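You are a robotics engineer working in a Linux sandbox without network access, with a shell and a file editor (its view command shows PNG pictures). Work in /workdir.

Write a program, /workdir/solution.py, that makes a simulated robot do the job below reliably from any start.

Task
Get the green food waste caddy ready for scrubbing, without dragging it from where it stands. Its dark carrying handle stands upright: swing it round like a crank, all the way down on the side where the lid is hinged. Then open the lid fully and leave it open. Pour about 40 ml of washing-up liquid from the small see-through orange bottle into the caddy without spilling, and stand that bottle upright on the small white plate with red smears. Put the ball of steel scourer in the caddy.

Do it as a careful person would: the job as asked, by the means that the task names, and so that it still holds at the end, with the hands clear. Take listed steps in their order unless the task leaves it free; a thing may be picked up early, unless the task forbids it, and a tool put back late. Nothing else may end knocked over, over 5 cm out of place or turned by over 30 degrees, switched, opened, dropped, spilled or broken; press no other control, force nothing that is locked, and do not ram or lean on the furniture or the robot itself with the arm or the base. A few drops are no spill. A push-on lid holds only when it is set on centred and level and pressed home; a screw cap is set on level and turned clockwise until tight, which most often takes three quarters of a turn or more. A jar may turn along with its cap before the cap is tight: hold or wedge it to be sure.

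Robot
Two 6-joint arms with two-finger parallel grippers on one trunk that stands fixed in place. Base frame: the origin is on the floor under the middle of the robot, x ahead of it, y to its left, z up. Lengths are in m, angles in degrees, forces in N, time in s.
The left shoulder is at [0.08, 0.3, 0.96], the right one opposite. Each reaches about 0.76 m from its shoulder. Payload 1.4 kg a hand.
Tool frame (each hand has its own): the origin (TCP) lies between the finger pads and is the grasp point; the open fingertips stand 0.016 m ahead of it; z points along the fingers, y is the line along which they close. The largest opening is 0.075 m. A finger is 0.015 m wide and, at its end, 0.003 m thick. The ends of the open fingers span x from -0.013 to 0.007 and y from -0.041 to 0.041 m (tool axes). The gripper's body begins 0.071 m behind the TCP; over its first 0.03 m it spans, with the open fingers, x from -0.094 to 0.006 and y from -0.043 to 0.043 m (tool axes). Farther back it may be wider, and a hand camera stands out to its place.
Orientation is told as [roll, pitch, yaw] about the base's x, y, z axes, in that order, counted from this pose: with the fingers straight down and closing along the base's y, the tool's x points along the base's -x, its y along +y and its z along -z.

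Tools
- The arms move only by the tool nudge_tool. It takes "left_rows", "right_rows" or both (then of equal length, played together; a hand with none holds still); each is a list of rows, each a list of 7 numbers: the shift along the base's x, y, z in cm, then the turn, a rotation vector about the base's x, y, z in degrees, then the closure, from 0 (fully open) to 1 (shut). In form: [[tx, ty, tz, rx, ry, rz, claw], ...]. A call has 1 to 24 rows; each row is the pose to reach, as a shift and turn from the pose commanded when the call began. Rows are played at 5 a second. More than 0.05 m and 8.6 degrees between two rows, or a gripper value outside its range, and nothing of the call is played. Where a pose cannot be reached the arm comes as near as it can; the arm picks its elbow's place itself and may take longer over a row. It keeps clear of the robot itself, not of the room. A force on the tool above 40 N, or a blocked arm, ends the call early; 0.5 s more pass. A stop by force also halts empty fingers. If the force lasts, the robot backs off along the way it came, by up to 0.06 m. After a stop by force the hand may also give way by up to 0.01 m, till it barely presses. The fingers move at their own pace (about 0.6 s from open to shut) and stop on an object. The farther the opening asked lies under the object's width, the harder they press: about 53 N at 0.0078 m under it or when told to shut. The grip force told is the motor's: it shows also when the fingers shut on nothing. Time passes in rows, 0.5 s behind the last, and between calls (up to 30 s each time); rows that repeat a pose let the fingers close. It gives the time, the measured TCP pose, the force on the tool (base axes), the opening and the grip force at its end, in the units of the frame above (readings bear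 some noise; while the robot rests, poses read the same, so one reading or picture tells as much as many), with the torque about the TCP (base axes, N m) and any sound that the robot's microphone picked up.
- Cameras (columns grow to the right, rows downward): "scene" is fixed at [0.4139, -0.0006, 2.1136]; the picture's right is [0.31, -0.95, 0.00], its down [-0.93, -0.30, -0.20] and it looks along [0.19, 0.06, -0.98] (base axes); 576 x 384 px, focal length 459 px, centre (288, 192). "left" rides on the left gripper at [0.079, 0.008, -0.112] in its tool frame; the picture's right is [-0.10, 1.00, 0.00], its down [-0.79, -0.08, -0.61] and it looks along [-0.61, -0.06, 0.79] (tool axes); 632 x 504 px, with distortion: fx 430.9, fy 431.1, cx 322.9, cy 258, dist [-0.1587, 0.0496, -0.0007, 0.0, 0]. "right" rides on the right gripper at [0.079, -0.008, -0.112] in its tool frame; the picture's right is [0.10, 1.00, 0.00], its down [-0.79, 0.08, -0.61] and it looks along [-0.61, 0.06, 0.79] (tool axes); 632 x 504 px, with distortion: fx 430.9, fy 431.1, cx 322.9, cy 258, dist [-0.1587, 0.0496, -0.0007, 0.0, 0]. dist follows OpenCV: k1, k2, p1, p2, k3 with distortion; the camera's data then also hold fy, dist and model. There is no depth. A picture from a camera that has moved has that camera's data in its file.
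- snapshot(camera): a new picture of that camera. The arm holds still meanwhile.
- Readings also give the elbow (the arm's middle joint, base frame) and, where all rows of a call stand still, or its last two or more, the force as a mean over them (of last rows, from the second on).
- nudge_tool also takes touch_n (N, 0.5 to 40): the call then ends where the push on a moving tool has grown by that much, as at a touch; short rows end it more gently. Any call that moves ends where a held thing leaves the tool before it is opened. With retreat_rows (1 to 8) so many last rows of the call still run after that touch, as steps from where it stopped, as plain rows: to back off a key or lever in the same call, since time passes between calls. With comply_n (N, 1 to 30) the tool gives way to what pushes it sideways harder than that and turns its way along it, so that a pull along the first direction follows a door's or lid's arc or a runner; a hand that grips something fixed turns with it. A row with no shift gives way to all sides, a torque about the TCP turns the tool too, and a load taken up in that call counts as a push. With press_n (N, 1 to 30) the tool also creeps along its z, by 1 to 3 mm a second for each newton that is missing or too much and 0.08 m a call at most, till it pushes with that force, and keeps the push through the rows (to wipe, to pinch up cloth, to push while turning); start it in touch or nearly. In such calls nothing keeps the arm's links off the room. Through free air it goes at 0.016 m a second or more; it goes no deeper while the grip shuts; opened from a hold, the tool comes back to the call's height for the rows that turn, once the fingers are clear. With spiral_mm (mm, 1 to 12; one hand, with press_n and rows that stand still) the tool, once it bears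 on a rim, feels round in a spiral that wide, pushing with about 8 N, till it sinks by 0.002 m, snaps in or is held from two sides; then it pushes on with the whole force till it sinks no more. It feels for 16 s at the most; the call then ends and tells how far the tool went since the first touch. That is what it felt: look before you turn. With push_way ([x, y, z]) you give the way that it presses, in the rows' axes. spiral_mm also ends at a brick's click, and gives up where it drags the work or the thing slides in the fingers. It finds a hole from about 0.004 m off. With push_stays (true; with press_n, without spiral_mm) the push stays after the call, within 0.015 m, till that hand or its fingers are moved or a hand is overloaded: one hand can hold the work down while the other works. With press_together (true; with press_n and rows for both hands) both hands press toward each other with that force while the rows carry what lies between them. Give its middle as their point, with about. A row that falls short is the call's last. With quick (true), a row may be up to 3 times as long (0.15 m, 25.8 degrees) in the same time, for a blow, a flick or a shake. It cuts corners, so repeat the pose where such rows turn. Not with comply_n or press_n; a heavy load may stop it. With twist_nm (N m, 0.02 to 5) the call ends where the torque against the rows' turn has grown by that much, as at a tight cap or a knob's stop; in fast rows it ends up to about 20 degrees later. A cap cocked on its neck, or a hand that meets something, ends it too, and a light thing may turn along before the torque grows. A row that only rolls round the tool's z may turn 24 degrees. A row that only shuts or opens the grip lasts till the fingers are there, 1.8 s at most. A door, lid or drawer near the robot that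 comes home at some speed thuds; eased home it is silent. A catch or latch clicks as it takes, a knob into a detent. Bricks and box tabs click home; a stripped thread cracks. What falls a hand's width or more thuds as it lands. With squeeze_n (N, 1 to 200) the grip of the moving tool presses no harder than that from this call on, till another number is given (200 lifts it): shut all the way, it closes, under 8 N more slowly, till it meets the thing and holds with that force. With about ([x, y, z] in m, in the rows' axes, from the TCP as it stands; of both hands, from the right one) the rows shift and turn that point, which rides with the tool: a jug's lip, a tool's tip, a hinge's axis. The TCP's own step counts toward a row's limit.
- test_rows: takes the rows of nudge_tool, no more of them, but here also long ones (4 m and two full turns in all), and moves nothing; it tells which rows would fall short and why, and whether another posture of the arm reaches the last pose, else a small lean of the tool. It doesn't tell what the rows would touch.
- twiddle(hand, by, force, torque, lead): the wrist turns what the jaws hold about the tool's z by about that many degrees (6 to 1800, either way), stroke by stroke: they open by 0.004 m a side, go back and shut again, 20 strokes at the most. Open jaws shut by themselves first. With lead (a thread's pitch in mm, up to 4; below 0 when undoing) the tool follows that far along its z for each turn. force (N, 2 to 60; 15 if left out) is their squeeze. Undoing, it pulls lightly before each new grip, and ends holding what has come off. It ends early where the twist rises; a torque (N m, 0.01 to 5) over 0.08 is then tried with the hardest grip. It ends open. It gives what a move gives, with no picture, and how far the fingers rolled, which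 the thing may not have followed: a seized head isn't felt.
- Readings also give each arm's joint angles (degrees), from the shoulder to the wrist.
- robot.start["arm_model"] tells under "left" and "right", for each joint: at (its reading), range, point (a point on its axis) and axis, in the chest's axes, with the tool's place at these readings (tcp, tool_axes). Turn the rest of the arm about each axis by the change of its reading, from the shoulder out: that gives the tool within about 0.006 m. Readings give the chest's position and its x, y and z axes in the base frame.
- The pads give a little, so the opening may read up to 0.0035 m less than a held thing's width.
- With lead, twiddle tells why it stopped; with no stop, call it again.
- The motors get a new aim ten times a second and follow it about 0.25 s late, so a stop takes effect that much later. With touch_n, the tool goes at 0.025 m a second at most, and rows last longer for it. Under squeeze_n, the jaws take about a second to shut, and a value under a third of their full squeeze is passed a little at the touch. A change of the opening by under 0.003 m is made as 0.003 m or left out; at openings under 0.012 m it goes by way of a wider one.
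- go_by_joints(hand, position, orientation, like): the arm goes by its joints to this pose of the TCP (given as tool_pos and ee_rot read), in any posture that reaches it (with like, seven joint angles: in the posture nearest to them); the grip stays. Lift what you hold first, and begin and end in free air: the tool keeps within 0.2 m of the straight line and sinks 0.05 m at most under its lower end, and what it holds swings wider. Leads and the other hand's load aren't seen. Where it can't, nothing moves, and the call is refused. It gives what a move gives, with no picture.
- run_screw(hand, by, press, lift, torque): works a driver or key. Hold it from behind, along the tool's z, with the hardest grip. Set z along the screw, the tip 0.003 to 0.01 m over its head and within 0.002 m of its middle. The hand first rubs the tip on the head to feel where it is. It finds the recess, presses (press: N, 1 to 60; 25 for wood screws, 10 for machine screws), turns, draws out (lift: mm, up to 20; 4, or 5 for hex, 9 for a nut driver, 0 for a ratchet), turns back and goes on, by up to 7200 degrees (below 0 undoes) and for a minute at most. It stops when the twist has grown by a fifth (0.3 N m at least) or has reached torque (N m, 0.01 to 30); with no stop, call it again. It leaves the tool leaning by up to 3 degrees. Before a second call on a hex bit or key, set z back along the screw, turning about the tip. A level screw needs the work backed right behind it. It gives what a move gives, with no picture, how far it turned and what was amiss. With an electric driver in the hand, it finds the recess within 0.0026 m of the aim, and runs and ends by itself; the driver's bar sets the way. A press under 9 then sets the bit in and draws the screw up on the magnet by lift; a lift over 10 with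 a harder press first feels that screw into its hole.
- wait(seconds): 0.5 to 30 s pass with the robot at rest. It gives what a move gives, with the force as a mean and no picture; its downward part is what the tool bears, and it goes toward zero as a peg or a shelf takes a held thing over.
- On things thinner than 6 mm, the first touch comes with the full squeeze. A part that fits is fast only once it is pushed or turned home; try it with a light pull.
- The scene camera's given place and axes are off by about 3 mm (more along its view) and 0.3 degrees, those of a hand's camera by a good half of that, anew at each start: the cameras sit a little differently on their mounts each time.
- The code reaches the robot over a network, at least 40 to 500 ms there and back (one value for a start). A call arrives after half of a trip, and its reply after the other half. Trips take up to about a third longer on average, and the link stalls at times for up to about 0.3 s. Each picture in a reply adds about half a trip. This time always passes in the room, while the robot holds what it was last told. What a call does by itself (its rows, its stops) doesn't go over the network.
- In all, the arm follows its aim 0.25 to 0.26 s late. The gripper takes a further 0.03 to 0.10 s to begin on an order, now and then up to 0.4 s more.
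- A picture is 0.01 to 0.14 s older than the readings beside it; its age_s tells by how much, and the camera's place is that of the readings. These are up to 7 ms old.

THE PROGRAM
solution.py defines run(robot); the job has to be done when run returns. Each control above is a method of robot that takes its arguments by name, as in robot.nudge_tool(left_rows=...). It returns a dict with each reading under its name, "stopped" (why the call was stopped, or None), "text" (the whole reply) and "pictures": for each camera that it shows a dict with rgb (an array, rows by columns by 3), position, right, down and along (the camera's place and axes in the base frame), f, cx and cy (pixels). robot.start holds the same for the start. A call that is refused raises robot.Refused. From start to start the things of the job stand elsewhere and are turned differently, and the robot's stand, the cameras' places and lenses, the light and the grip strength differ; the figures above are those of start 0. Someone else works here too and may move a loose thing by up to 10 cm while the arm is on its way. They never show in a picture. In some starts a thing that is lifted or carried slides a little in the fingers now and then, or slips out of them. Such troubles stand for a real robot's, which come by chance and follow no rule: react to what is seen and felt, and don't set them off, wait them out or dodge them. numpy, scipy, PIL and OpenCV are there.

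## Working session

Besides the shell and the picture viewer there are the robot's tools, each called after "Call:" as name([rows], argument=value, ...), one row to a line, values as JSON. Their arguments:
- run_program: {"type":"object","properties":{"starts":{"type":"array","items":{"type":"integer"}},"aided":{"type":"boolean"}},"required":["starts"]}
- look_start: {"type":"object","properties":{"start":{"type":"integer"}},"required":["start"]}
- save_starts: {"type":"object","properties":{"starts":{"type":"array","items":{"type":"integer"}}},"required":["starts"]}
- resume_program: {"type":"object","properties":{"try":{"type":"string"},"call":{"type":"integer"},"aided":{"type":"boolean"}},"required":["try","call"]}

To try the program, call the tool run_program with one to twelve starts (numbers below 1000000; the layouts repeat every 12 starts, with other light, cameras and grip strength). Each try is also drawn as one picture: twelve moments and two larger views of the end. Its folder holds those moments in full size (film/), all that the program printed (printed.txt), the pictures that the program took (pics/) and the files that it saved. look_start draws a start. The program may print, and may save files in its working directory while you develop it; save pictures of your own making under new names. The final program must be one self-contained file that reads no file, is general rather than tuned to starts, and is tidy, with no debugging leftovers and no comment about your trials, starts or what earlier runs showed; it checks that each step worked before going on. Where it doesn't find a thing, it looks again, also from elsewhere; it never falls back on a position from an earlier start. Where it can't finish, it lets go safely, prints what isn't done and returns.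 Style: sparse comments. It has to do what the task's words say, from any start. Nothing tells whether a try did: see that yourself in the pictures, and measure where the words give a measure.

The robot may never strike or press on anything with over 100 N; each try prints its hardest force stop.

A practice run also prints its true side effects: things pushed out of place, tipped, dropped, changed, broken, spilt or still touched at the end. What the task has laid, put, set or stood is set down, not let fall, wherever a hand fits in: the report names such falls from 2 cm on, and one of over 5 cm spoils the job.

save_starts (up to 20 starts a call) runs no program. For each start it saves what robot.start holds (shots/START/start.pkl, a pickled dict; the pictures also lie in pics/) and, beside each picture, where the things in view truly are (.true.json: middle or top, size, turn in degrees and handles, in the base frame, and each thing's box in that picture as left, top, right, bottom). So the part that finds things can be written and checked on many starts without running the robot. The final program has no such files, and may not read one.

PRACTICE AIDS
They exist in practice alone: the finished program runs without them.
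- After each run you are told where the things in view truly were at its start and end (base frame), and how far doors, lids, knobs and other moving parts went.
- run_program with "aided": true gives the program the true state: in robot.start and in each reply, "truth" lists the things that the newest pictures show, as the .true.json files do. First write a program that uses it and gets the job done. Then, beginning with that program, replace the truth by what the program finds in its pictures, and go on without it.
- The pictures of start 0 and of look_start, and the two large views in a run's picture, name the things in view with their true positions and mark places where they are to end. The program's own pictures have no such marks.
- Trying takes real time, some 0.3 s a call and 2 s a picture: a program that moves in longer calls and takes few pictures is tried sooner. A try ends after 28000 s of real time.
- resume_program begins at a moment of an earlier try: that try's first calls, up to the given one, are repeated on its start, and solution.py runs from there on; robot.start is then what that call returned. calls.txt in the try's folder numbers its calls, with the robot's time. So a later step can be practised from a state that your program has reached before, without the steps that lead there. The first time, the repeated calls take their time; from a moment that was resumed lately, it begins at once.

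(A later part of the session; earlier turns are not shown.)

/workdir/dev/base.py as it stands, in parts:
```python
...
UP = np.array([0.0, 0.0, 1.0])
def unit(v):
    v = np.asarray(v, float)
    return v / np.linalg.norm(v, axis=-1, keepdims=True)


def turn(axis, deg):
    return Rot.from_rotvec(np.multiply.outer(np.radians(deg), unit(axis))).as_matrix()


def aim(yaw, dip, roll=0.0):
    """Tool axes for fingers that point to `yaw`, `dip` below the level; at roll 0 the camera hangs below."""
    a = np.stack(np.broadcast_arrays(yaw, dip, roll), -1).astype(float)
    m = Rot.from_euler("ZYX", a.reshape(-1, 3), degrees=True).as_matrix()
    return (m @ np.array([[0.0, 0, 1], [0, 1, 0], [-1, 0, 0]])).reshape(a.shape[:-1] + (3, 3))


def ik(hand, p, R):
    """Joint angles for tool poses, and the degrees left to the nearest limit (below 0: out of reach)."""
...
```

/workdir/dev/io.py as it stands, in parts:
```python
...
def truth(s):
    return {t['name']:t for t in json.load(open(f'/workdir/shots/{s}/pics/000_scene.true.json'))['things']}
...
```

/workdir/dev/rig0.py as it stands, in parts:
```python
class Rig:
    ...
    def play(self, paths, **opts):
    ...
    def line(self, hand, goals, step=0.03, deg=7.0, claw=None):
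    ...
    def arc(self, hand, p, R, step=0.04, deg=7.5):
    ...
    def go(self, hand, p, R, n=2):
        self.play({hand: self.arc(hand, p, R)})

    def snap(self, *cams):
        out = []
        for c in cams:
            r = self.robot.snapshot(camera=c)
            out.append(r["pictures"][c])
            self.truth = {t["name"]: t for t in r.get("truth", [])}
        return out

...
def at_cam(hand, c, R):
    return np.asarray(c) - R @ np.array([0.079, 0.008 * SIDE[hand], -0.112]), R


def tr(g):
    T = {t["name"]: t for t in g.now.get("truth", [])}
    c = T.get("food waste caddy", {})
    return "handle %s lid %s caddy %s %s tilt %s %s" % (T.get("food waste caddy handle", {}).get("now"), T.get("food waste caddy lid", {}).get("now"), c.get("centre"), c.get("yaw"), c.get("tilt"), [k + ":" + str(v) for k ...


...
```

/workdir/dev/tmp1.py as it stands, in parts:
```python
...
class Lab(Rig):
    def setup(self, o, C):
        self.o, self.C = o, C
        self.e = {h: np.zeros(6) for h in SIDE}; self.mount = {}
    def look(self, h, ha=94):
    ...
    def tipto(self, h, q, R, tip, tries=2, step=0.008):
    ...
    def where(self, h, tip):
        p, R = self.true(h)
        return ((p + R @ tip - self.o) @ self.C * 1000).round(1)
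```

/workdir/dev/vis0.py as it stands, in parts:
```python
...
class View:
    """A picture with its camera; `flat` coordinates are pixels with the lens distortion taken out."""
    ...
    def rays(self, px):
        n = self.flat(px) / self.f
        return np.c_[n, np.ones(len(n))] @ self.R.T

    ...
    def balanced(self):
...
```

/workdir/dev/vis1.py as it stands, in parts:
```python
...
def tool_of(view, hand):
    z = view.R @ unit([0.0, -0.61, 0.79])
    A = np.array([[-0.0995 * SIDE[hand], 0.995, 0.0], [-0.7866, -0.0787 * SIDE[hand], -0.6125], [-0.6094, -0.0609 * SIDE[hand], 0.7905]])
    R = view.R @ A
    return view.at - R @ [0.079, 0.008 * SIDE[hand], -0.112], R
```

Call:
resume_program(try="005_start11", call=20, aided=true)

```text
start 11: the program ran to its end; ended at 72 s after 54 calls; force stops 0; side effects: caddy lid is still touched; picture: runs/007_start11/film.png
truly, at the start (base frame, m): food waste caddy handle middle [0.513, 0.016, 1.105], turned to 0.0 degrees (shut -94.0, open 94.0); food waste caddy lid middle [0.512, 0.015, 1.065], turned to -0.0 degrees (shut 0.0, open 108.0); washing-up liquid bottle middle [0.587, -0.231, 0.969], turned -161.0 degrees; food waste caddy middle [0.512, 0.016, 0.979], turned -6.0 degrees; side plate middle [0.419, -0.277, 0.91], turned 176.0 degrees; steel scourer middle [0.492, 0.201, 0.912], turned 137.0 degrees
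truly, at the end (base frame, m): food waste caddy handle middle [0.52, 0.091, 1.025], turned to -94.0 degrees (shut -94.0, open 94.0); food waste caddy lid middle [0.515, 0.044, 1.117], turned to 48.8 degrees (shut 0.0, open 108.0); washing-up liquid bottle middle [0.587, -0.231, 0.969], turned -161.0 degrees; food waste caddy middle [0.513, 0.016, 0.979], turned -5.0 degrees; side plate middle [0.419, -0.277, 0.91], turned 176.0 degrees; steel scourer middle [0.492, 0.201, 0.912], turned 137.0 degrees; powder lid middle [0.717, -0.195, 1.124], turned -18.0 degrees; scouring powder canister middle [0.717, -0.195, 1.013], turned -18.0 degrees; soap pump middle [0.703, -0.296, 1.056], slid to -0.0 (shut 0.0, open 0.009); clear soap dispenser middle [0.708, -0.291, 0.972], turned -70.0 degrees
truly, parts that move: food waste caddy handle turns from -94 (shut) to 94 (open) degrees: 0 at the start, -94 to 0 on the way, -94 at the end; food waste caddy lid turns from 0 (shut) to 108 (open) degrees: -0 at the start, -0 to 71.6 on the way, 48.8 at the end; soap pump slides from 0 (shut) to 9 (open) mm: -0 at the start, -0 to -0 on the way, -0 at the end
mount [ 0.079 -0.008 -0.112] [-0.0016  0.0002  0.0018]
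look right rot [0.9 0.4 0. ] t [-4.2 -4.1  4.1] sd [4.9 1.6 1.8] inl 0.75
look right rot [1.2 0.6 0.1] t [-0.9 -2.9  2.9] sd [4.1 2.1 1.5] inl 0.57
look right rot [ 1.   0.8 -0.2] t [-2.2 -3.8  3.5] sd [4.7 2.  1.5] inl 0.65
[  0.4 -76.3 155.9] handle -94.0 lid -0.0 caddy [0.512, 0.016, 0.979] -6.0 tilt 0 []
[  0.3 -74.2 153.5] handle -94.0 lid -0.0 caddy [0.512, 0.016, 0.979] -6.0 tilt 0 []
[ 1.000e-01 -7.230e+01  1.523e+02] handle -94.0 lid -0.0 caddy [0.512, 0.016, 0.979] -6.0 tilt 0 []
look right rot [1.2 1.  0.1] t [-0.4 -3.3  3. ] sd [5.3 2.1 1.5] inl 0.58
[  1.5 -71.6 151.7] handle -94.0 lid -0.0 caddy [0.512, 0.016, 0.979] -6.0 tilt 0 []
[  0.7 -71.5 158. ] handle -94.0 lid -0.0 caddy [0.512, 0.016, 0.979] -6.0 tilt 0 []
[-1.000e-01 -7.210e+01  1.596e+02] handle -94.0 lid 0.4 caddy [0.512, 0.016, 0.979] -6.0 tilt 0 []
[ -0.4 -71.5 164. ] handle -94.0 lid 2.0 caddy [0.512, 0.016, 0.979] -6.0 tilt 0 []
[ -0.2 -72.1 170. ] handle -94.0 lid 4.3 caddy [0.512, 0.016, 0.979] -6.0 tilt 0 []
[-1.000e-01 -7.130e+01  1.826e+02] handle -94.0 lid 9.1 caddy [0.512, 0.016, 0.979] -6.0 tilt 0 []
0.14 [ 1.000e-01 -6.660e+01  1.824e+02] handle -94.0 lid 9.6 caddy [0.512, 0.016, 0.979] -6.0 tilt 0 []
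0.137 [  0.2 -65.  179.6] handle -94.0 lid 8.8 caddy [0.512, 0.016, 0.979] -6.0 tilt 0 []
0.134 [ -0.4 -62.2 178.9] handle -94.0 lid 8.9 caddy [0.512, 0.016, 0.979] -6.0 tilt 0 []
0.13 [ -0.6 -57.4 179.5] handle -94.0 lid 7.7 caddy [0.512, 0.019, 0.98] -6.0 tilt 2 []
0.125 [ -0.4 -51.5 176.5] handle -94.0 lid 4.6 caddy [0.513, 0.022, 0.982] -6.0 tilt 4 []
0.12 [  0.2 -48.2 176.3] handle -94.0 lid 3.5 caddy [0.513, 0.024, 0.983] -5.0 tilt 5 []
25 [  1.3 -37.3 209.9] handle -94.0 lid 25.0 caddy [0.513, 0.016, 0.979] -5.0 tilt 0 []
40 [ -0.8 -21.3 236.7] handle -94.0 lid 40.1 caddy [0.513, 0.016, 0.979] -5.0 tilt 0 []
50 [  0.6  -6.1 252.6] handle -94.0 lid 51.0 caddy [0.513, 0.016, 0.979] -5.0 tilt 0 []
30 [  0.6 -32.4 213.6] handle -94.0 lid 28.0 caddy [0.513, 0.016, 0.979] -5.0 tilt 0 []
60 [1.000e-01 1.030e+01 2.658e+02] handle -94.0 lid 60.9 caddy [0.513, 0.016, 0.979] -5.0 tilt 0 []
40 [  1.  -20.7 231.5] handle -94.0 lid 39.0 caddy [0.513, 0.016, 0.979] -5.0 tilt 0 []
70 [  0.6  30.9 270.3] handle -94.0 lid 71.0 caddy [0.513, 0.016, 0.979] -5.0 tilt 0 []
50 [  1.4  -5.9 244.2] handle -94.0 lid 48.8 caddy [0.513, 0.016, 0.979] -5.0 tilt 0 []
```

```bash
cd /workdir; cat $(ls -d runs/* | tail -1)/printed.txt | cut -c1-130 | head -10
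```

```text
mount [ 0.079 -0.008 -0.112] [-0.0016  0.0002  0.0018]
look right rot [0.9 0.4 0. ] t [-4.2 -4.1  4.1] sd [4.9 1.6 1.8] inl 0.75
look right rot [1.2 0.6 0.1] t [-0.9 -2.9  2.9] sd [4.1 2.1 1.5] inl 0.57
look right rot [ 1.   0.8 -0.2] t [-2.2 -3.8  3.5] sd [4.7 2.  1.5] inl 0.65
[  0.4 -76.3 155.9] handle -94.0 lid -0.0 caddy [0.512, 0.016, 0.979] -6.0 tilt 0 []
[  0.3 -74.2 153.5] handle -94.0 lid -0.0 caddy [0.512, 0.016, 0.979] -6.0 tilt 0 []
[ 1.000e-01 -7.230e+01  1.523e+02] handle -94.0 lid -0.0 caddy [0.512, 0.016, 0.979] -6.0 tilt 0 []
look right rot [1.2 1.  0.1] t [-0.4 -3.3  3. ] sd [5.3 2.1 1.5] inl 0.58
[  1.5 -71.6 151.7] handle -94.0 lid -0.0 caddy [0.512, 0.016, 0.979] -6.0 tilt 0 []
[  0.7 -71.5 158. ] handle -94.0 lid -0.0 caddy [0.512, 0.016, 0.979] -6.0 tilt 0 []
```

```bash
cd /workdir
cat > dev/e4.py <<'E'


def run(robot):
    np.set_printoptions(suppress=True)
    g = Lab(robot)
    o, C = np.array([0.512, 0.016, 0.9]), turn(UP, -5.8)
    g.setup(o, C)
    h = "right"
    g.claw["left"] = 1.0
    R = aim(15, 10, 90)
    tip = np.array([0.0065, -0.0375, 0.016])
    g.go(h, o + C @ [-0.15, -0.025, 0.15] - R @ tip, R)
    g.look(h)
    g.tipto(h, np.array([-0.095, -0.025, 0.152]), R, tip); g.look(h)
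    for x in (-0.086, -0.083, -0.080):
        g.tipto(h, np.array([x, -0.025, 0.152]), R, tip)
        print(g.where(h, tip), tr(g))
    for z in (0.155, 0.158, 0.161, 0.164, 0.17, 0.18):
        g.tipto(h, np.array([-0.080, -0.025, z]), R, tip)
        print(g.where(h, tip), tr(g))
    g.snap(h)
    for x in (-0.077, -0.074, -0.07, -0.065):
        g.tipto(h, np.array([x, -0.025, 0.18]), R, tip)
        print(g.where(h, tip), tr(g))
    g.snap(h)
    for a in (25, 40):
        b = np.radians(a); r = 0.098
        g.tipto(h, np.array([-0.065, 0.071 - r * np.cos(b), 0.159 + r * np.sin(b)]), R, tip)
        print(a, g.where(h, tip), tr(g))
E
cat dev/base.py dev/vis0.py dev/vis1.py dev/shape0.py dev/rig0.py dev/tmp1.py dev/e4.py > solution.py; python3 - <<'E'
exec(open('/workdir/solution.py').read())
R=aim(15,10,90);print(ik('right',np.array([0.35,0,1.09]),R),ik('right',np.array([0.45,0.0,1.15]),R))
E
```

```text
(array([ 56.34918069, -16.18505824, 137.89609394, -18.49276955,
       130.58757753,  98.68860343]), array(19.31139657)) (array([ 41.49350174,  -3.98633296, 114.61875311,  -9.486938  ,
       116.06044543,  94.94680465]), array(23.05319535))
```

Call:
resume_program(try="005_start11", call=20, aided=true)

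```text
start 11: the program ran to its end; ended at 52 s after 37 calls; force stops 0; side effects: none; picture: runs/008_start11/film.png
truly, at the start (base frame, m): food waste caddy handle middle [0.513, 0.016, 1.105], turned to 0.0 degrees (shut -94.0, open 94.0); food waste caddy lid middle [0.512, 0.015, 1.065], turned to -0.0 degrees (shut 0.0, open 108.0); washing-up liquid bottle middle [0.587, -0.231, 0.969], turned -161.0 degrees; food waste caddy middle [0.512, 0.016, 0.979], turned -6.0 degrees; side plate middle [0.419, -0.277, 0.91], turned 176.0 degrees; steel scourer middle [0.492, 0.201, 0.912], turned 137.0 degrees
truly, at the end (base frame, m): food waste caddy handle middle [0.523, 0.09, 1.025], turned to -94.0 degrees (shut -94.0, open 94.0); food waste caddy lid middle [0.515, 0.014, 1.065], turned to -0.0 degrees (shut 0.0, open 108.0); washing-up liquid bottle middle [0.587, -0.231, 0.969], turned -161.0 degrees; food waste caddy middle [0.516, 0.016, 0.979], turned -5.0 degrees; side plate middle [0.419, -0.277, 0.91], turned 176.0 degrees; steel scourer middle [0.492, 0.201, 0.912], turned 137.0 degrees; powder lid middle [0.717, -0.195, 1.124], turned -18.0 degrees; scouring powder canister middle [0.717, -0.195, 1.013], turned -18.0 degrees; soap pump middle [0.703, -0.296, 1.056], slid to -0.0 (shut 0.0, open 0.009)
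truly, parts that move: food waste caddy handle turns from -94 (shut) to 94 (open) degrees: 0 at the start, -94 to 0 on the way, -94 at the end; food waste caddy lid turns from 0 (shut) to 108 (open) degrees: -0 at the start, -0 to 10.3 on the way, -0 at the end; soap pump slides from 0 (shut) to 9 (open) mm: -0 at the start, -0 to -0 on the way, -0 at the end
mount [ 0.079 -0.008 -0.112] [-0.0015  0.0002  0.0019]
look right rot [ 1.3 -0.7  0.3] t [-5.9 -0.9  1.4] sd [1.  2.9 1.4] inl 0.58
look right rot [ 1.6 -0.8  0.7] t [-5.8 -0.7  2.1] sd [2.7 2.7 1.2] inl 0.59
[-84.9 -24.4 153.5] handle -94.0 lid -0.0 caddy [0.512, 0.016, 0.979] -6.0 tilt 0 []
[-83.4 -24.4 153.2] handle -94.0 lid -0.0 caddy [0.513, 0.016, 0.979] -6.0 tilt 0 []
[-80.3 -24.7 153.4] handle -94.0 lid -0.0 caddy [0.515, 0.017, 0.979] -5.0 tilt 0 []
[-80.2 -24.7 153.6] handle -94.0 lid -0.0 caddy [0.515, 0.017, 0.979] -5.0 tilt 0 []
[-80.2 -25.  153.9] handle -94.0 lid -0.0 caddy [0.515, 0.017, 0.979] -5.0 tilt 0 []
[-79.9 -25.6 160.1] handle -94.0 lid 0.2 caddy [0.515, 0.017, 0.979] -5.0 tilt 0 []
[-80.6 -25.9 161.8] handle -94.0 lid 0.5 caddy [0.516, 0.017, 0.979] -5.0 tilt 0 []
[-80.6 -26.  172.8] handle -94.0 lid 4.9 caddy [0.516, 0.017, 0.979] -5.0 tilt 0 []
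[-79.7 -24.4 183. ] handle -94.0 lid 10.3 caddy [0.516, 0.016, 0.98] -5.0 tilt 1 []
[-78.  -25.9 183.4] handle -94.0 lid 10.1 caddy [0.517, 0.016, 0.98] -5.0 tilt 1 []
[-71.1 -23.8 186.5] handle -94.0 lid -0.0 caddy [0.515, 0.016, 0.979] -5.0 tilt 0 ['heard:thud']
[-70.7 -25.1 179.5] handle -94.0 lid -0.0 caddy [0.515, 0.016, 0.979] -5.0 tilt 0 []
[-63.2 -25.4 182.8] handle -94.0 lid -0.0 caddy [0.516, 0.016, 0.979] -5.0 tilt 0 []
25 [-64.3 -17.4 200.6] handle -94.0 lid -0.0 caddy [0.516, 0.016, 0.979] -5.0 tilt 0 []
40 [-64.5  -3.8 222. ] handle -94.0 lid -0.0 caddy [0.516, 0.016, 0.979] -5.0 tilt 0 []
```

```bash
cd /workdir
cat > dev/e5.py <<'E'


def run(robot):
    np.set_printoptions(suppress=True)
    g = Lab(robot)
    h = "right"
    g.claw["left"] = 1.0
    p, R = g.pose(h)
    g.play({h: g.line(h, [(p + [-0.04, -0.12, 0.03], R)])})
    g.go(h, [0.42, -0.26, 1.12], aim(8, 38))
    b = np.array([0.587, -0.231, 0.96]); R = aim(8, 38); d = unit([np.cos(0.14), np.sin(0.14), 0])
    def goto(p, R, step=0.02):
        for k in range(2):
            g.play({h: g.line(h, [(g.cmd[h][0] + p - g.pose(h)[0], R)], step=step)})
    goto(b - 0.1 * d + [0, 0, 0.02], R); g.snap(h)
    goto(b - 0.055 * d, R)
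    v = View(g.snap(h)[0]); v.img = v.balanced(); tp, tR = tool_of(v, h)
    r_, g_, b_ = np.moveaxis(v.img, 2, 0)
    m = ((r_ - b_) > 0.55 * r_) & (r_ > 60)
    row = 190; xs = np.nonzero(m[row])[0]; xs = xs[abs(xs - 322) < 110]
    ray = unit(v.rays(np.array([[xs.min(), row], [xs.max(), row]]))); mid = unit(ray.sum(0))
    c = v.at + mid * 0.19
    lat = (c - tp) @ tR[:, 1]; print("lat", lat, xs.min(), xs.max())
    goto(b - 0.055 * d + lat * tR[:, 1], R); g.snap(h)
    goto(b + lat * tR[:, 1], R, 0.01); g.snap(h)
    g.play({h: [(*g.cmd[h], 1.0)] * 3}, squeeze_n=25)
    print(g.now["right_finger_gap"], g.now["right_gripper_force"]); g.snap(h)
    goto(b + [0, 0, 0.03], R); g.snap(h)
    lip = np.array([0, 0.0, 0.079])
    R1 = aim(15, 38); ax = -np.array([np.cos(0.26), np.sin(0.26), 0])
    def pose(t):
        T = turn(ax, t)
        return np.array([0.51, -0.005, 1.125 + 0.1 * max(0, 1 - t / 75)]) - T @ lip, T @ R1
    g.play({h: g.line(h, [(np.array([0.55, -0.2, 1.146]), R1), pose(0)]), "left": g.arc("left", *at_cam("left", [0.27, 0.12, 1.17], aim(-30, 48)))})
    g.snap(h, "left", "scene")
    print([t for t in g.truth.values() if "bottle" in t["name"] or t["name"] == "food waste caddy"])
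    g.play({h: g.line(h, [pose(t) for t in range(0, 61, 5)])})
    for t in (65, 70, 73, 76, 79, 82, 85):
        print(t, ik(h, *pose(t))[1])
        g.play({h: g.line(h, [pose(t)])})
        g.snap(h, "left")
        print(g.now["time_s"], g.now.get("heard"), [(t["tilt"], t["centre"]) for t in g.truth.values() if "bottle" in t["name"]])
    g.now = robot.wait(seconds=3); g.snap(h, "left")
    g.play({h: g.line(h, [pose(t) for t in range(80, -1, -5)])})
    g.snap(h, "left", "scene")
    print([t for t in g.truth.values() if "bottle" in t["name"] or t["name"] == "food waste caddy"])
E
cat dev/base.py dev/vis0.py dev/vis1.py dev/shape0.py dev/rig0.py dev/tmp1.py dev/e5.py > solution.py; tail -2 runs/006_start11/calls.txt
```

```text
85 94.2 s nudge_tool
86 94.9 s nudge_tool
```

```bash
cd /workdir; ls; ls dev runs; wc -l dev/*.py
```

```text
dev
kin0.py
m.png
pics
runs
shots
solution.py
start0
t.py
t2.py
tab.py
dev:
base.py
e1.py
e2.py
e3.py
e4.py
e5.py
io.py
mont.py
rig0.py
shape0.py
tmp1.py
vis0.py
vis1.py
x.npy

runs:
003_start0
004_start11
005_start11
006_start11
007_start11
008_start11
   69 dev/base.py
   28 dev/e1.py
   15 dev/e2.py
   38 dev/e3.py
   29 dev/e4.py
   46 dev/e5.py
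   11 dev/io.py
   14 dev/mont.py
   94 dev/rig0.py
   35 dev/shape0.py
   50 dev/tmp1.py
  100 dev/vis0.py
   85 dev/vis1.py
  614 total
```

```bash
cd /workdir; cat dev/base.py dev/vis0.py dev/vis1.py
```

```text
import numpy as np
import cv2
from scipy.spatial.transform import Rotation as Rot

SIDE = {"left": 1.0, "right": -1.0}
DOWN = np.diag([-1.0, 1.0, -1.0])
Q_LO = np.array([-148.0, -88, 16, -88, 2, -118])
Q_HI = np.array([173.0, 118, 175, 88, 178, 118])
UPPER, FORE, FORE_BEND = 0.264, np.hypot(0.245, 0.06), np.arctan2(0.06, 0.245)
UP = np.array([0.0, 0.0, 1.0])


def unit(v):
    v = np.asarray(v, float)
    return v / np.linalg.norm(v, axis=-1, keepdims=True)


def turn(axis, deg):
    return Rot.from_rotvec(np.multiply.outer(np.radians(deg), unit(axis))).as_matrix()


def aim(yaw, dip, roll=0.0):
    """Tool axes for fingers that point to `yaw`, `dip` below the level; at roll 0 the camera hangs below."""
    a = np.stack(np.broadcast_arrays(yaw, dip, roll), -1).astype(float)
    m = Rot.from_euler("ZYX", a.reshape(-1, 3), degrees=True).as_matrix()
    return (m @ np.array([[0.0, 0, 1], [0, 1, 0], [-1, 0, 0]])).reshape(a.shape[:-1] + (3, 3))


def ik(hand, p, R):
    """Joint angles for tool poses, and the degrees left to the nearest limit (below 0: out of reach)."""
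    s = -SIDE[hand]
    w = p - 0.1663 * R[..., 2] - 0.044 * R[..., 0] - np.array([0.06, 0.3 * SIDE[hand], 0.96])
    a1 = np.arctan2(w[..., 1], w[..., 0])
    c, n = np.cos(a1), np.sin(a1)
    z = R[..., 2]
    a5 = np.arcsin(np.clip(n * z[..., 0] - c * z[..., 1], -1, 1))
    phi = np.arctan2(-z[..., 2], c * z[..., 0] + n * z[..., 1])
    u = np.hypot(w[..., 0], w[..., 1]) - 0.02 - 0.074 * np.cos(phi)
    v = w[..., 2] + 0.074 * np.sin(phi)
    cb = (u * u + v * v - UPPER ** 2 - FORE ** 2) / (2 * UPPER * FORE)
    bend = np.arccos(np.clip(cb, -1, 1))
    a2 = np.arctan2(u, v) - np.arctan2(FORE * np.sin(bend), UPPER + FORE * np.cos(bend))
    a3 = bend + FORE_BEND
    a4 = (phi - a2 - a3 + 1.5 * np.pi) % (2 * np.pi) - np.pi
    k = np.stack([c * np.sin(phi), n * np.sin(phi), np.cos(phi)], -1)
    a6 = np.arctan2((k * R[..., 1]).sum(-1), -(k * R[..., 0]).sum(-1))
    q = np.degrees(np.stack([s * a1, a2, a3, a4, np.pi / 2 + s * a5, s * a6], -1))
    room = np.minimum(q - Q_LO, Q_HI - q).min(-1)
    return q, np.where(cb > 1, np.minimum(room, -2 - 100 * (cb - 1)), room)


def fk(hand, q):
    """Tool pose, and the places of shoulder, elbow, wrist and hand joint."""
    s = -SIDE[hand]
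    q = np.asarray(q, float)
    R = turn(UP, s * q[..., 0])
    shoulder = np.array([0.06, 0.3 * SIDE[hand], 0.96]) + 0.02 * R[..., 0]
    R = R @ turn([0, 1, 0], q[..., 1])
    elbow = shoulder + UPPER * R[..., 2]
    R = R @ turn([0, 1, 0], q[..., 2] - 90)
    wrist = elbow + 0.245 * R[..., 0] + 0.06 * R[..., 2]
    R = R @ turn([0, 1, 0], q[..., 3])
    joint = wrist + 0.074 * R[..., 0]
    R = R @ turn(UP, -s * (q[..., 4] - 90)) @ turn([1, 0, 0], s * q[..., 5]) @ aim(0, 0)
    return joint + 0.1663 * R[..., 2] + 0.044 * R[..., 0], R, np.stack([shoulder, elbow, wrist, joint], -2)


def rotvec(R):
    return Rot.from_matrix(R).as_rotvec(degrees=True)
from scipy.optimize import least_squares
from scipy.ndimage import map_coordinates

TOP = 0.9


class View:
    """A picture with its camera; `flat` coordinates are pixels with the lens distortion taken out."""

    def __init__(self, pic):
        self.rgb = np.asarray(pic["rgb"], np.float32)
        self.at = np.array(pic["position"], float)
        u, _, v = np.linalg.svd(np.array([pic["right"], pic["down"], pic["along"]], float).T)
        self.R = u @ v
        self.f = float(pic["f"])
        self.K = np.array([[self.f, 0, pic["cx"] - 0.5], [0, pic.get("fy", self.f), pic["cy"] - 0.5], [0, 0, 1.0]])
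        self.dist = np.array(pic.get("dist", np.zeros(5)), float)

    def flat(self, px):
        crit = (cv2.TERM_CRITERIA_COUNT, 15, 0)
        return self.f * cv2.undistortPointsIter(np.asarray(px, float).reshape(-1, 1, 2), self.K, self.dist, None, None, crit)[:, 0]

    def project_flat(self, P):
        c = (P - self.at) @ self.R
        return self.f * c[..., :2] / np.maximum(c[..., 2:], 0.01)

    def pixels(self, P):
        n = self.project_flat(np.asarray(P, float)) / self.f
        r2 = np.minimum((n * n).sum(-1, keepdims=True), 1.5)
        k1, k2, p1, p2, k3 = self.dist
        m = n * (1 + r2 * (k1 + r2 * (k2 + r2 * k3))) + 2 * n * (n @ [p2, p1])[..., None] + r2 * [p2, p1]
        return m * self.K[[0, 1], [0, 1]] + self.K[:2, 2]

    def rays(self, px):
        n = self.flat(px) / self.f
        return np.c_[n, np.ones(len(n))] @ self.R.T

    def on_level(self, px, z):
        d = self.rays(px)
        return self.at + d * ((z - self.at[2]) / d[:, 2])[:, None]

    def sample(self, px, img=None):
        img = self.rgb if img is None else img
        m = np.asarray(px, np.float32).reshape(-1, px.shape[-2], 2)
        return cv2.remap(img, m, None, cv2.INTER_LINEAR, borderMode=cv2.BORDER_REPLICATE).reshape(px.shape[:-1] + img.shape[2:])

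    def balanced(self):
        img = cv2.GaussianBlur(self.rgb, (0, 0), 0.8)
        px = img[::4, ::4].reshape(-1, 3)
        grey = px[(np.ptp(px, axis=1) < 0.25 * px.max(1)) & (px.max(1) > 40) & (px.max(1) < 245)]
        if len(grey) > 200:
            img = img / np.median(grey / grey.mean(1, keepdims=True), axis=0)
        return img.astype(np.float32)


def green_mask(view):
    r, g, b = np.moveaxis(view.balanced(), 2, 0)
    m = (g - np.maximum(r, b) > 0.13 * g + 2) & (b - r < 0.3 * g)
    return cv2.morphologyEx(m.astype(np.uint8), cv2.MORPH_OPEN, np.ones((3, 3), np.uint8))


def outline(view, mask, every=1, reach=3.0):
    """Sub-pixel points on the mask's border, with the colour just outside of each."""
    pts, normals = [np.zeros((0, 2))], [np.zeros((0, 2))]
    for c in cv2.findContours(mask, cv2.RETR_EXTERNAL, cv2.CHAIN_APPROX_NONE)[0]:
        c = c[:, 0].astype(float)
        if len(c) > 30:
            t = np.roll(c, -2, 0) - np.roll(c, 2, 0) + 1e-6
            pts.append(c[::every])
            normals.append(unit(t[:, ::-1] * [-1, 1])[::every])
    p, n = np.vstack(pts), np.vstack(normals)
    keep = (p > 4).all(1) & (p < np.array(mask.shape[::-1]) - 5).all(1)
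    p, n = p[keep], n[keep]
    if not len(p):
        return p, np.zeros((0, 3))
    s = np.linspace(-reach, reach, 13)
    col = view.sample(p[:, None] + s[:, None] * n[:, None])
    inner, outer = col[:, :2].mean(1), col[:, -2:].mean(1)
    d = outer - inner
    w = np.clip(((col - inner[:, None]) * d[:, None]).sum(-1) / ((d * d).sum(-1, keepdims=True) + 1), 0, 1)
    return p + n * ((0.5 - w.mean(1)) * 13 / 12 * 2 * reach)[:, None], outer


def hull_distance(pts, shape):
    """Signed distance of 2D points from the convex hull of `shape`."""
    h = shape[cv2.convexHull(shape.astype(np.float32), returnPoints=False)[:, 0]]
    e = np.roll(h, -1, 0) - h
    n = unit(e[:, ::-1] * [1, -1] + 1e-12)
    return (pts @ n.T - (h * n).sum(1)).max(1)


def ring(a, b, r, z, n=9):
    t = np.radians(np.linspace(0, 90, n))
    q = np.c_[a - r + r * np.cos(t), b - r + r * np.sin(t)]
    xy = np.vstack([q, q[::-1] * [-1, 1], -q, q[::-1] * [1, -1]])
    return np.c_[xy, np.full(len(xy), z)]


def box(lo, hi):
    return np.stack(np.meshgrid(*zip(lo, hi)), -1).reshape(-1, 3)


def greenness(col):
    return (col[..., 1] - 0.5 * (col[..., 0] + col[..., 2])) / (col[..., 1] + 15)


def silhouette(view, parts, covers=(), step=5.0, margin=4.0):
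    """Points on the outer outline of convex parts that nothing covers, their part's number and outward direction."""
    flats = [view.project_flat(p) for p in parts]
    out = []
    for i, (p, f) in enumerate(zip(parts, flats)):
        h = cv2.convexHull(f.astype(np.float32), returnPoints=False)[:, 0]
        h = np.r_[h, h[0]]
        e = np.diff(f[h], axis=0)
        s = np.r_[0, np.cumsum(np.linalg.norm(e, axis=1) + 1e-9)]
        t = np.arange(step / 2, min(s[-1], 4000), step)
        k = np.searchsorted(s, t) - 1
        P = p[h[k]] + ((t - s[k]) / np.diff(s)[k])[:, None] * (p[h[k + 1]] - p[h[k]])
        T = unit(p[h[k + 1]] - p[h[k]])
        u = view.project_flat(P)
        ok = ((P - view.at) @ view.R[:, 2] > 0.03) & (np.abs(u).max(1) < view.f)
        for j, g in enumerate(flats):
            if j != i and ok.any():
                ok[ok] = hull_distance(u[ok], g) > 0.3
        for c in covers:
            if ok.any():
                ok[ok] = hull_distance(u[ok], view.project_flat(c)) > margin
        out.append((P[ok], T[ok], np.full(ok.sum(), i)))
    P, T, part = (np.concatenate(v) for v in zip(*out))
    px = view.pixels(P)
    n = unit((view.pixels(P + 1e-4 * T) - px)[:, ::-1] * [1, -1] + 1e-12)
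    ok = (px > 3).all(1) & (px < np.array(view.rgb.shape[1::-1]) - 4).all(1)
    return P[ok], px[ok], n[ok], part[ok]


def find_edges(view, px, n, dark, sigma):
    """Along each normal, the offset of the likeliest border of a green (or dark) thing, and a weight."""
    ds = max(0.5, sigma / 6)
    s = np.arange(-24, 25) * ds
    side = n[:, ::-1] * [1, -1]
    col = np.mean([view.sample(px[:, None] + s[:, None] * n[:, None] + k * side[:, None], view.img) for k in (-1.2, 0, 1.2)], 0)
    a, b = col[:, 3:-7], col[:, 7:-3]
    inner, outer = (col[:, :-10] + col[:, 1:-9]) / 2, (col[:, 10:] + col[:, 9:-1]) / 2
    s = s[5:-5]
    gi, go = greenness(inner), greenness(outer)
    if sigma > 4:
        green = np.clip(greenness(a), 0, 0.16) - np.clip(greenness(b), 0, 0.16)
        green = np.clip(green / 0.1, 0, 1) * (go < 0.1)
        step = np.clip((b.sum(-1) - a.sum(-1)) / (b.sum(-1) + 30) / 0.3, 0, 1) ** 2
    else:
        step = np.linalg.norm(col[:, 6:-4] - col[:, 4:-6], axis=-1) / (col[:, 5:-5].sum(-1) / 3 + 40)
        green = step * np.clip((gi - go) / 0.03, 0, 1) * np.clip(gi / 0.04, 0, 1) * np.clip((0.16 - go) / 0.06, 0, 1) / 0.12
        step = step * (outer.sum(-1) > inner.sum(-1)) / 0.2
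    r = np.where(dark[:, None], step * (np.abs(gi) < 0.12) * (inner.mean(-1) < 130), green)
    w = r * np.exp(-0.5 * (s / (1.5 * sigma)) ** 2)
    k = w[:, 1:-1].argmax(1) + 1
    i = np.arange(len(k))
    near = r * (np.abs(s - s[k][:, None]) <= 2.1 * ds)
    near = np.maximum(near - 0.5 * near.max(1, keepdims=True), 0)
    return (near * s).sum(1) / (near.sum(1) + 1e-9), np.clip(r[i, k], 0, 1) ** 2


FINGER = np.array([[0.007, 0.0, 0.016], [-0.005, 0.0, 0.016], [0.007, 0.003, 0.016], [-0.005, 0.003, 0.016],
                   [0.007, 0.0, -0.06], [0.007, 0.03, -0.055], [0.007, 0.03, -0.07], [-0.07, 0.0, -0.055], [-0.07, 0.03, -0.06]])


def hand_parts(gap):
    f = FINGER + [0, gap / 2, 0]
    return [f, f * [1, -1, 1], box([-0.094, -0.07, -0.09], [0.007, 0.07, -0.058])]


def moved(view, pivot, e):
    """The view as it is when its camera is turned by e[:3] about `pivot` and shifted by e[3:]."""
    v = object.__new__(View)
    v.__dict__.update(view.__dict__)
    E = Rot.from_rotvec(e[:3]).as_matrix()
    v.at, v.R = pivot + e[3:] + E @ (view.at - pivot), E @ view.R
    return v


def tool_of(view, hand):
    z = view.R @ unit([0.0, -0.61, 0.79])
    A = np.array([[-0.0995 * SIDE[hand], 0.995, 0.0], [-0.7866, -0.0787 * SIDE[hand], -0.6125], [-0.6094, -0.0609 * SIDE[hand], 0.7905]])
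    R = view.R @ A
    return view.at - R @ [0.079, 0.008 * SIDE[hand], -0.112], R
```

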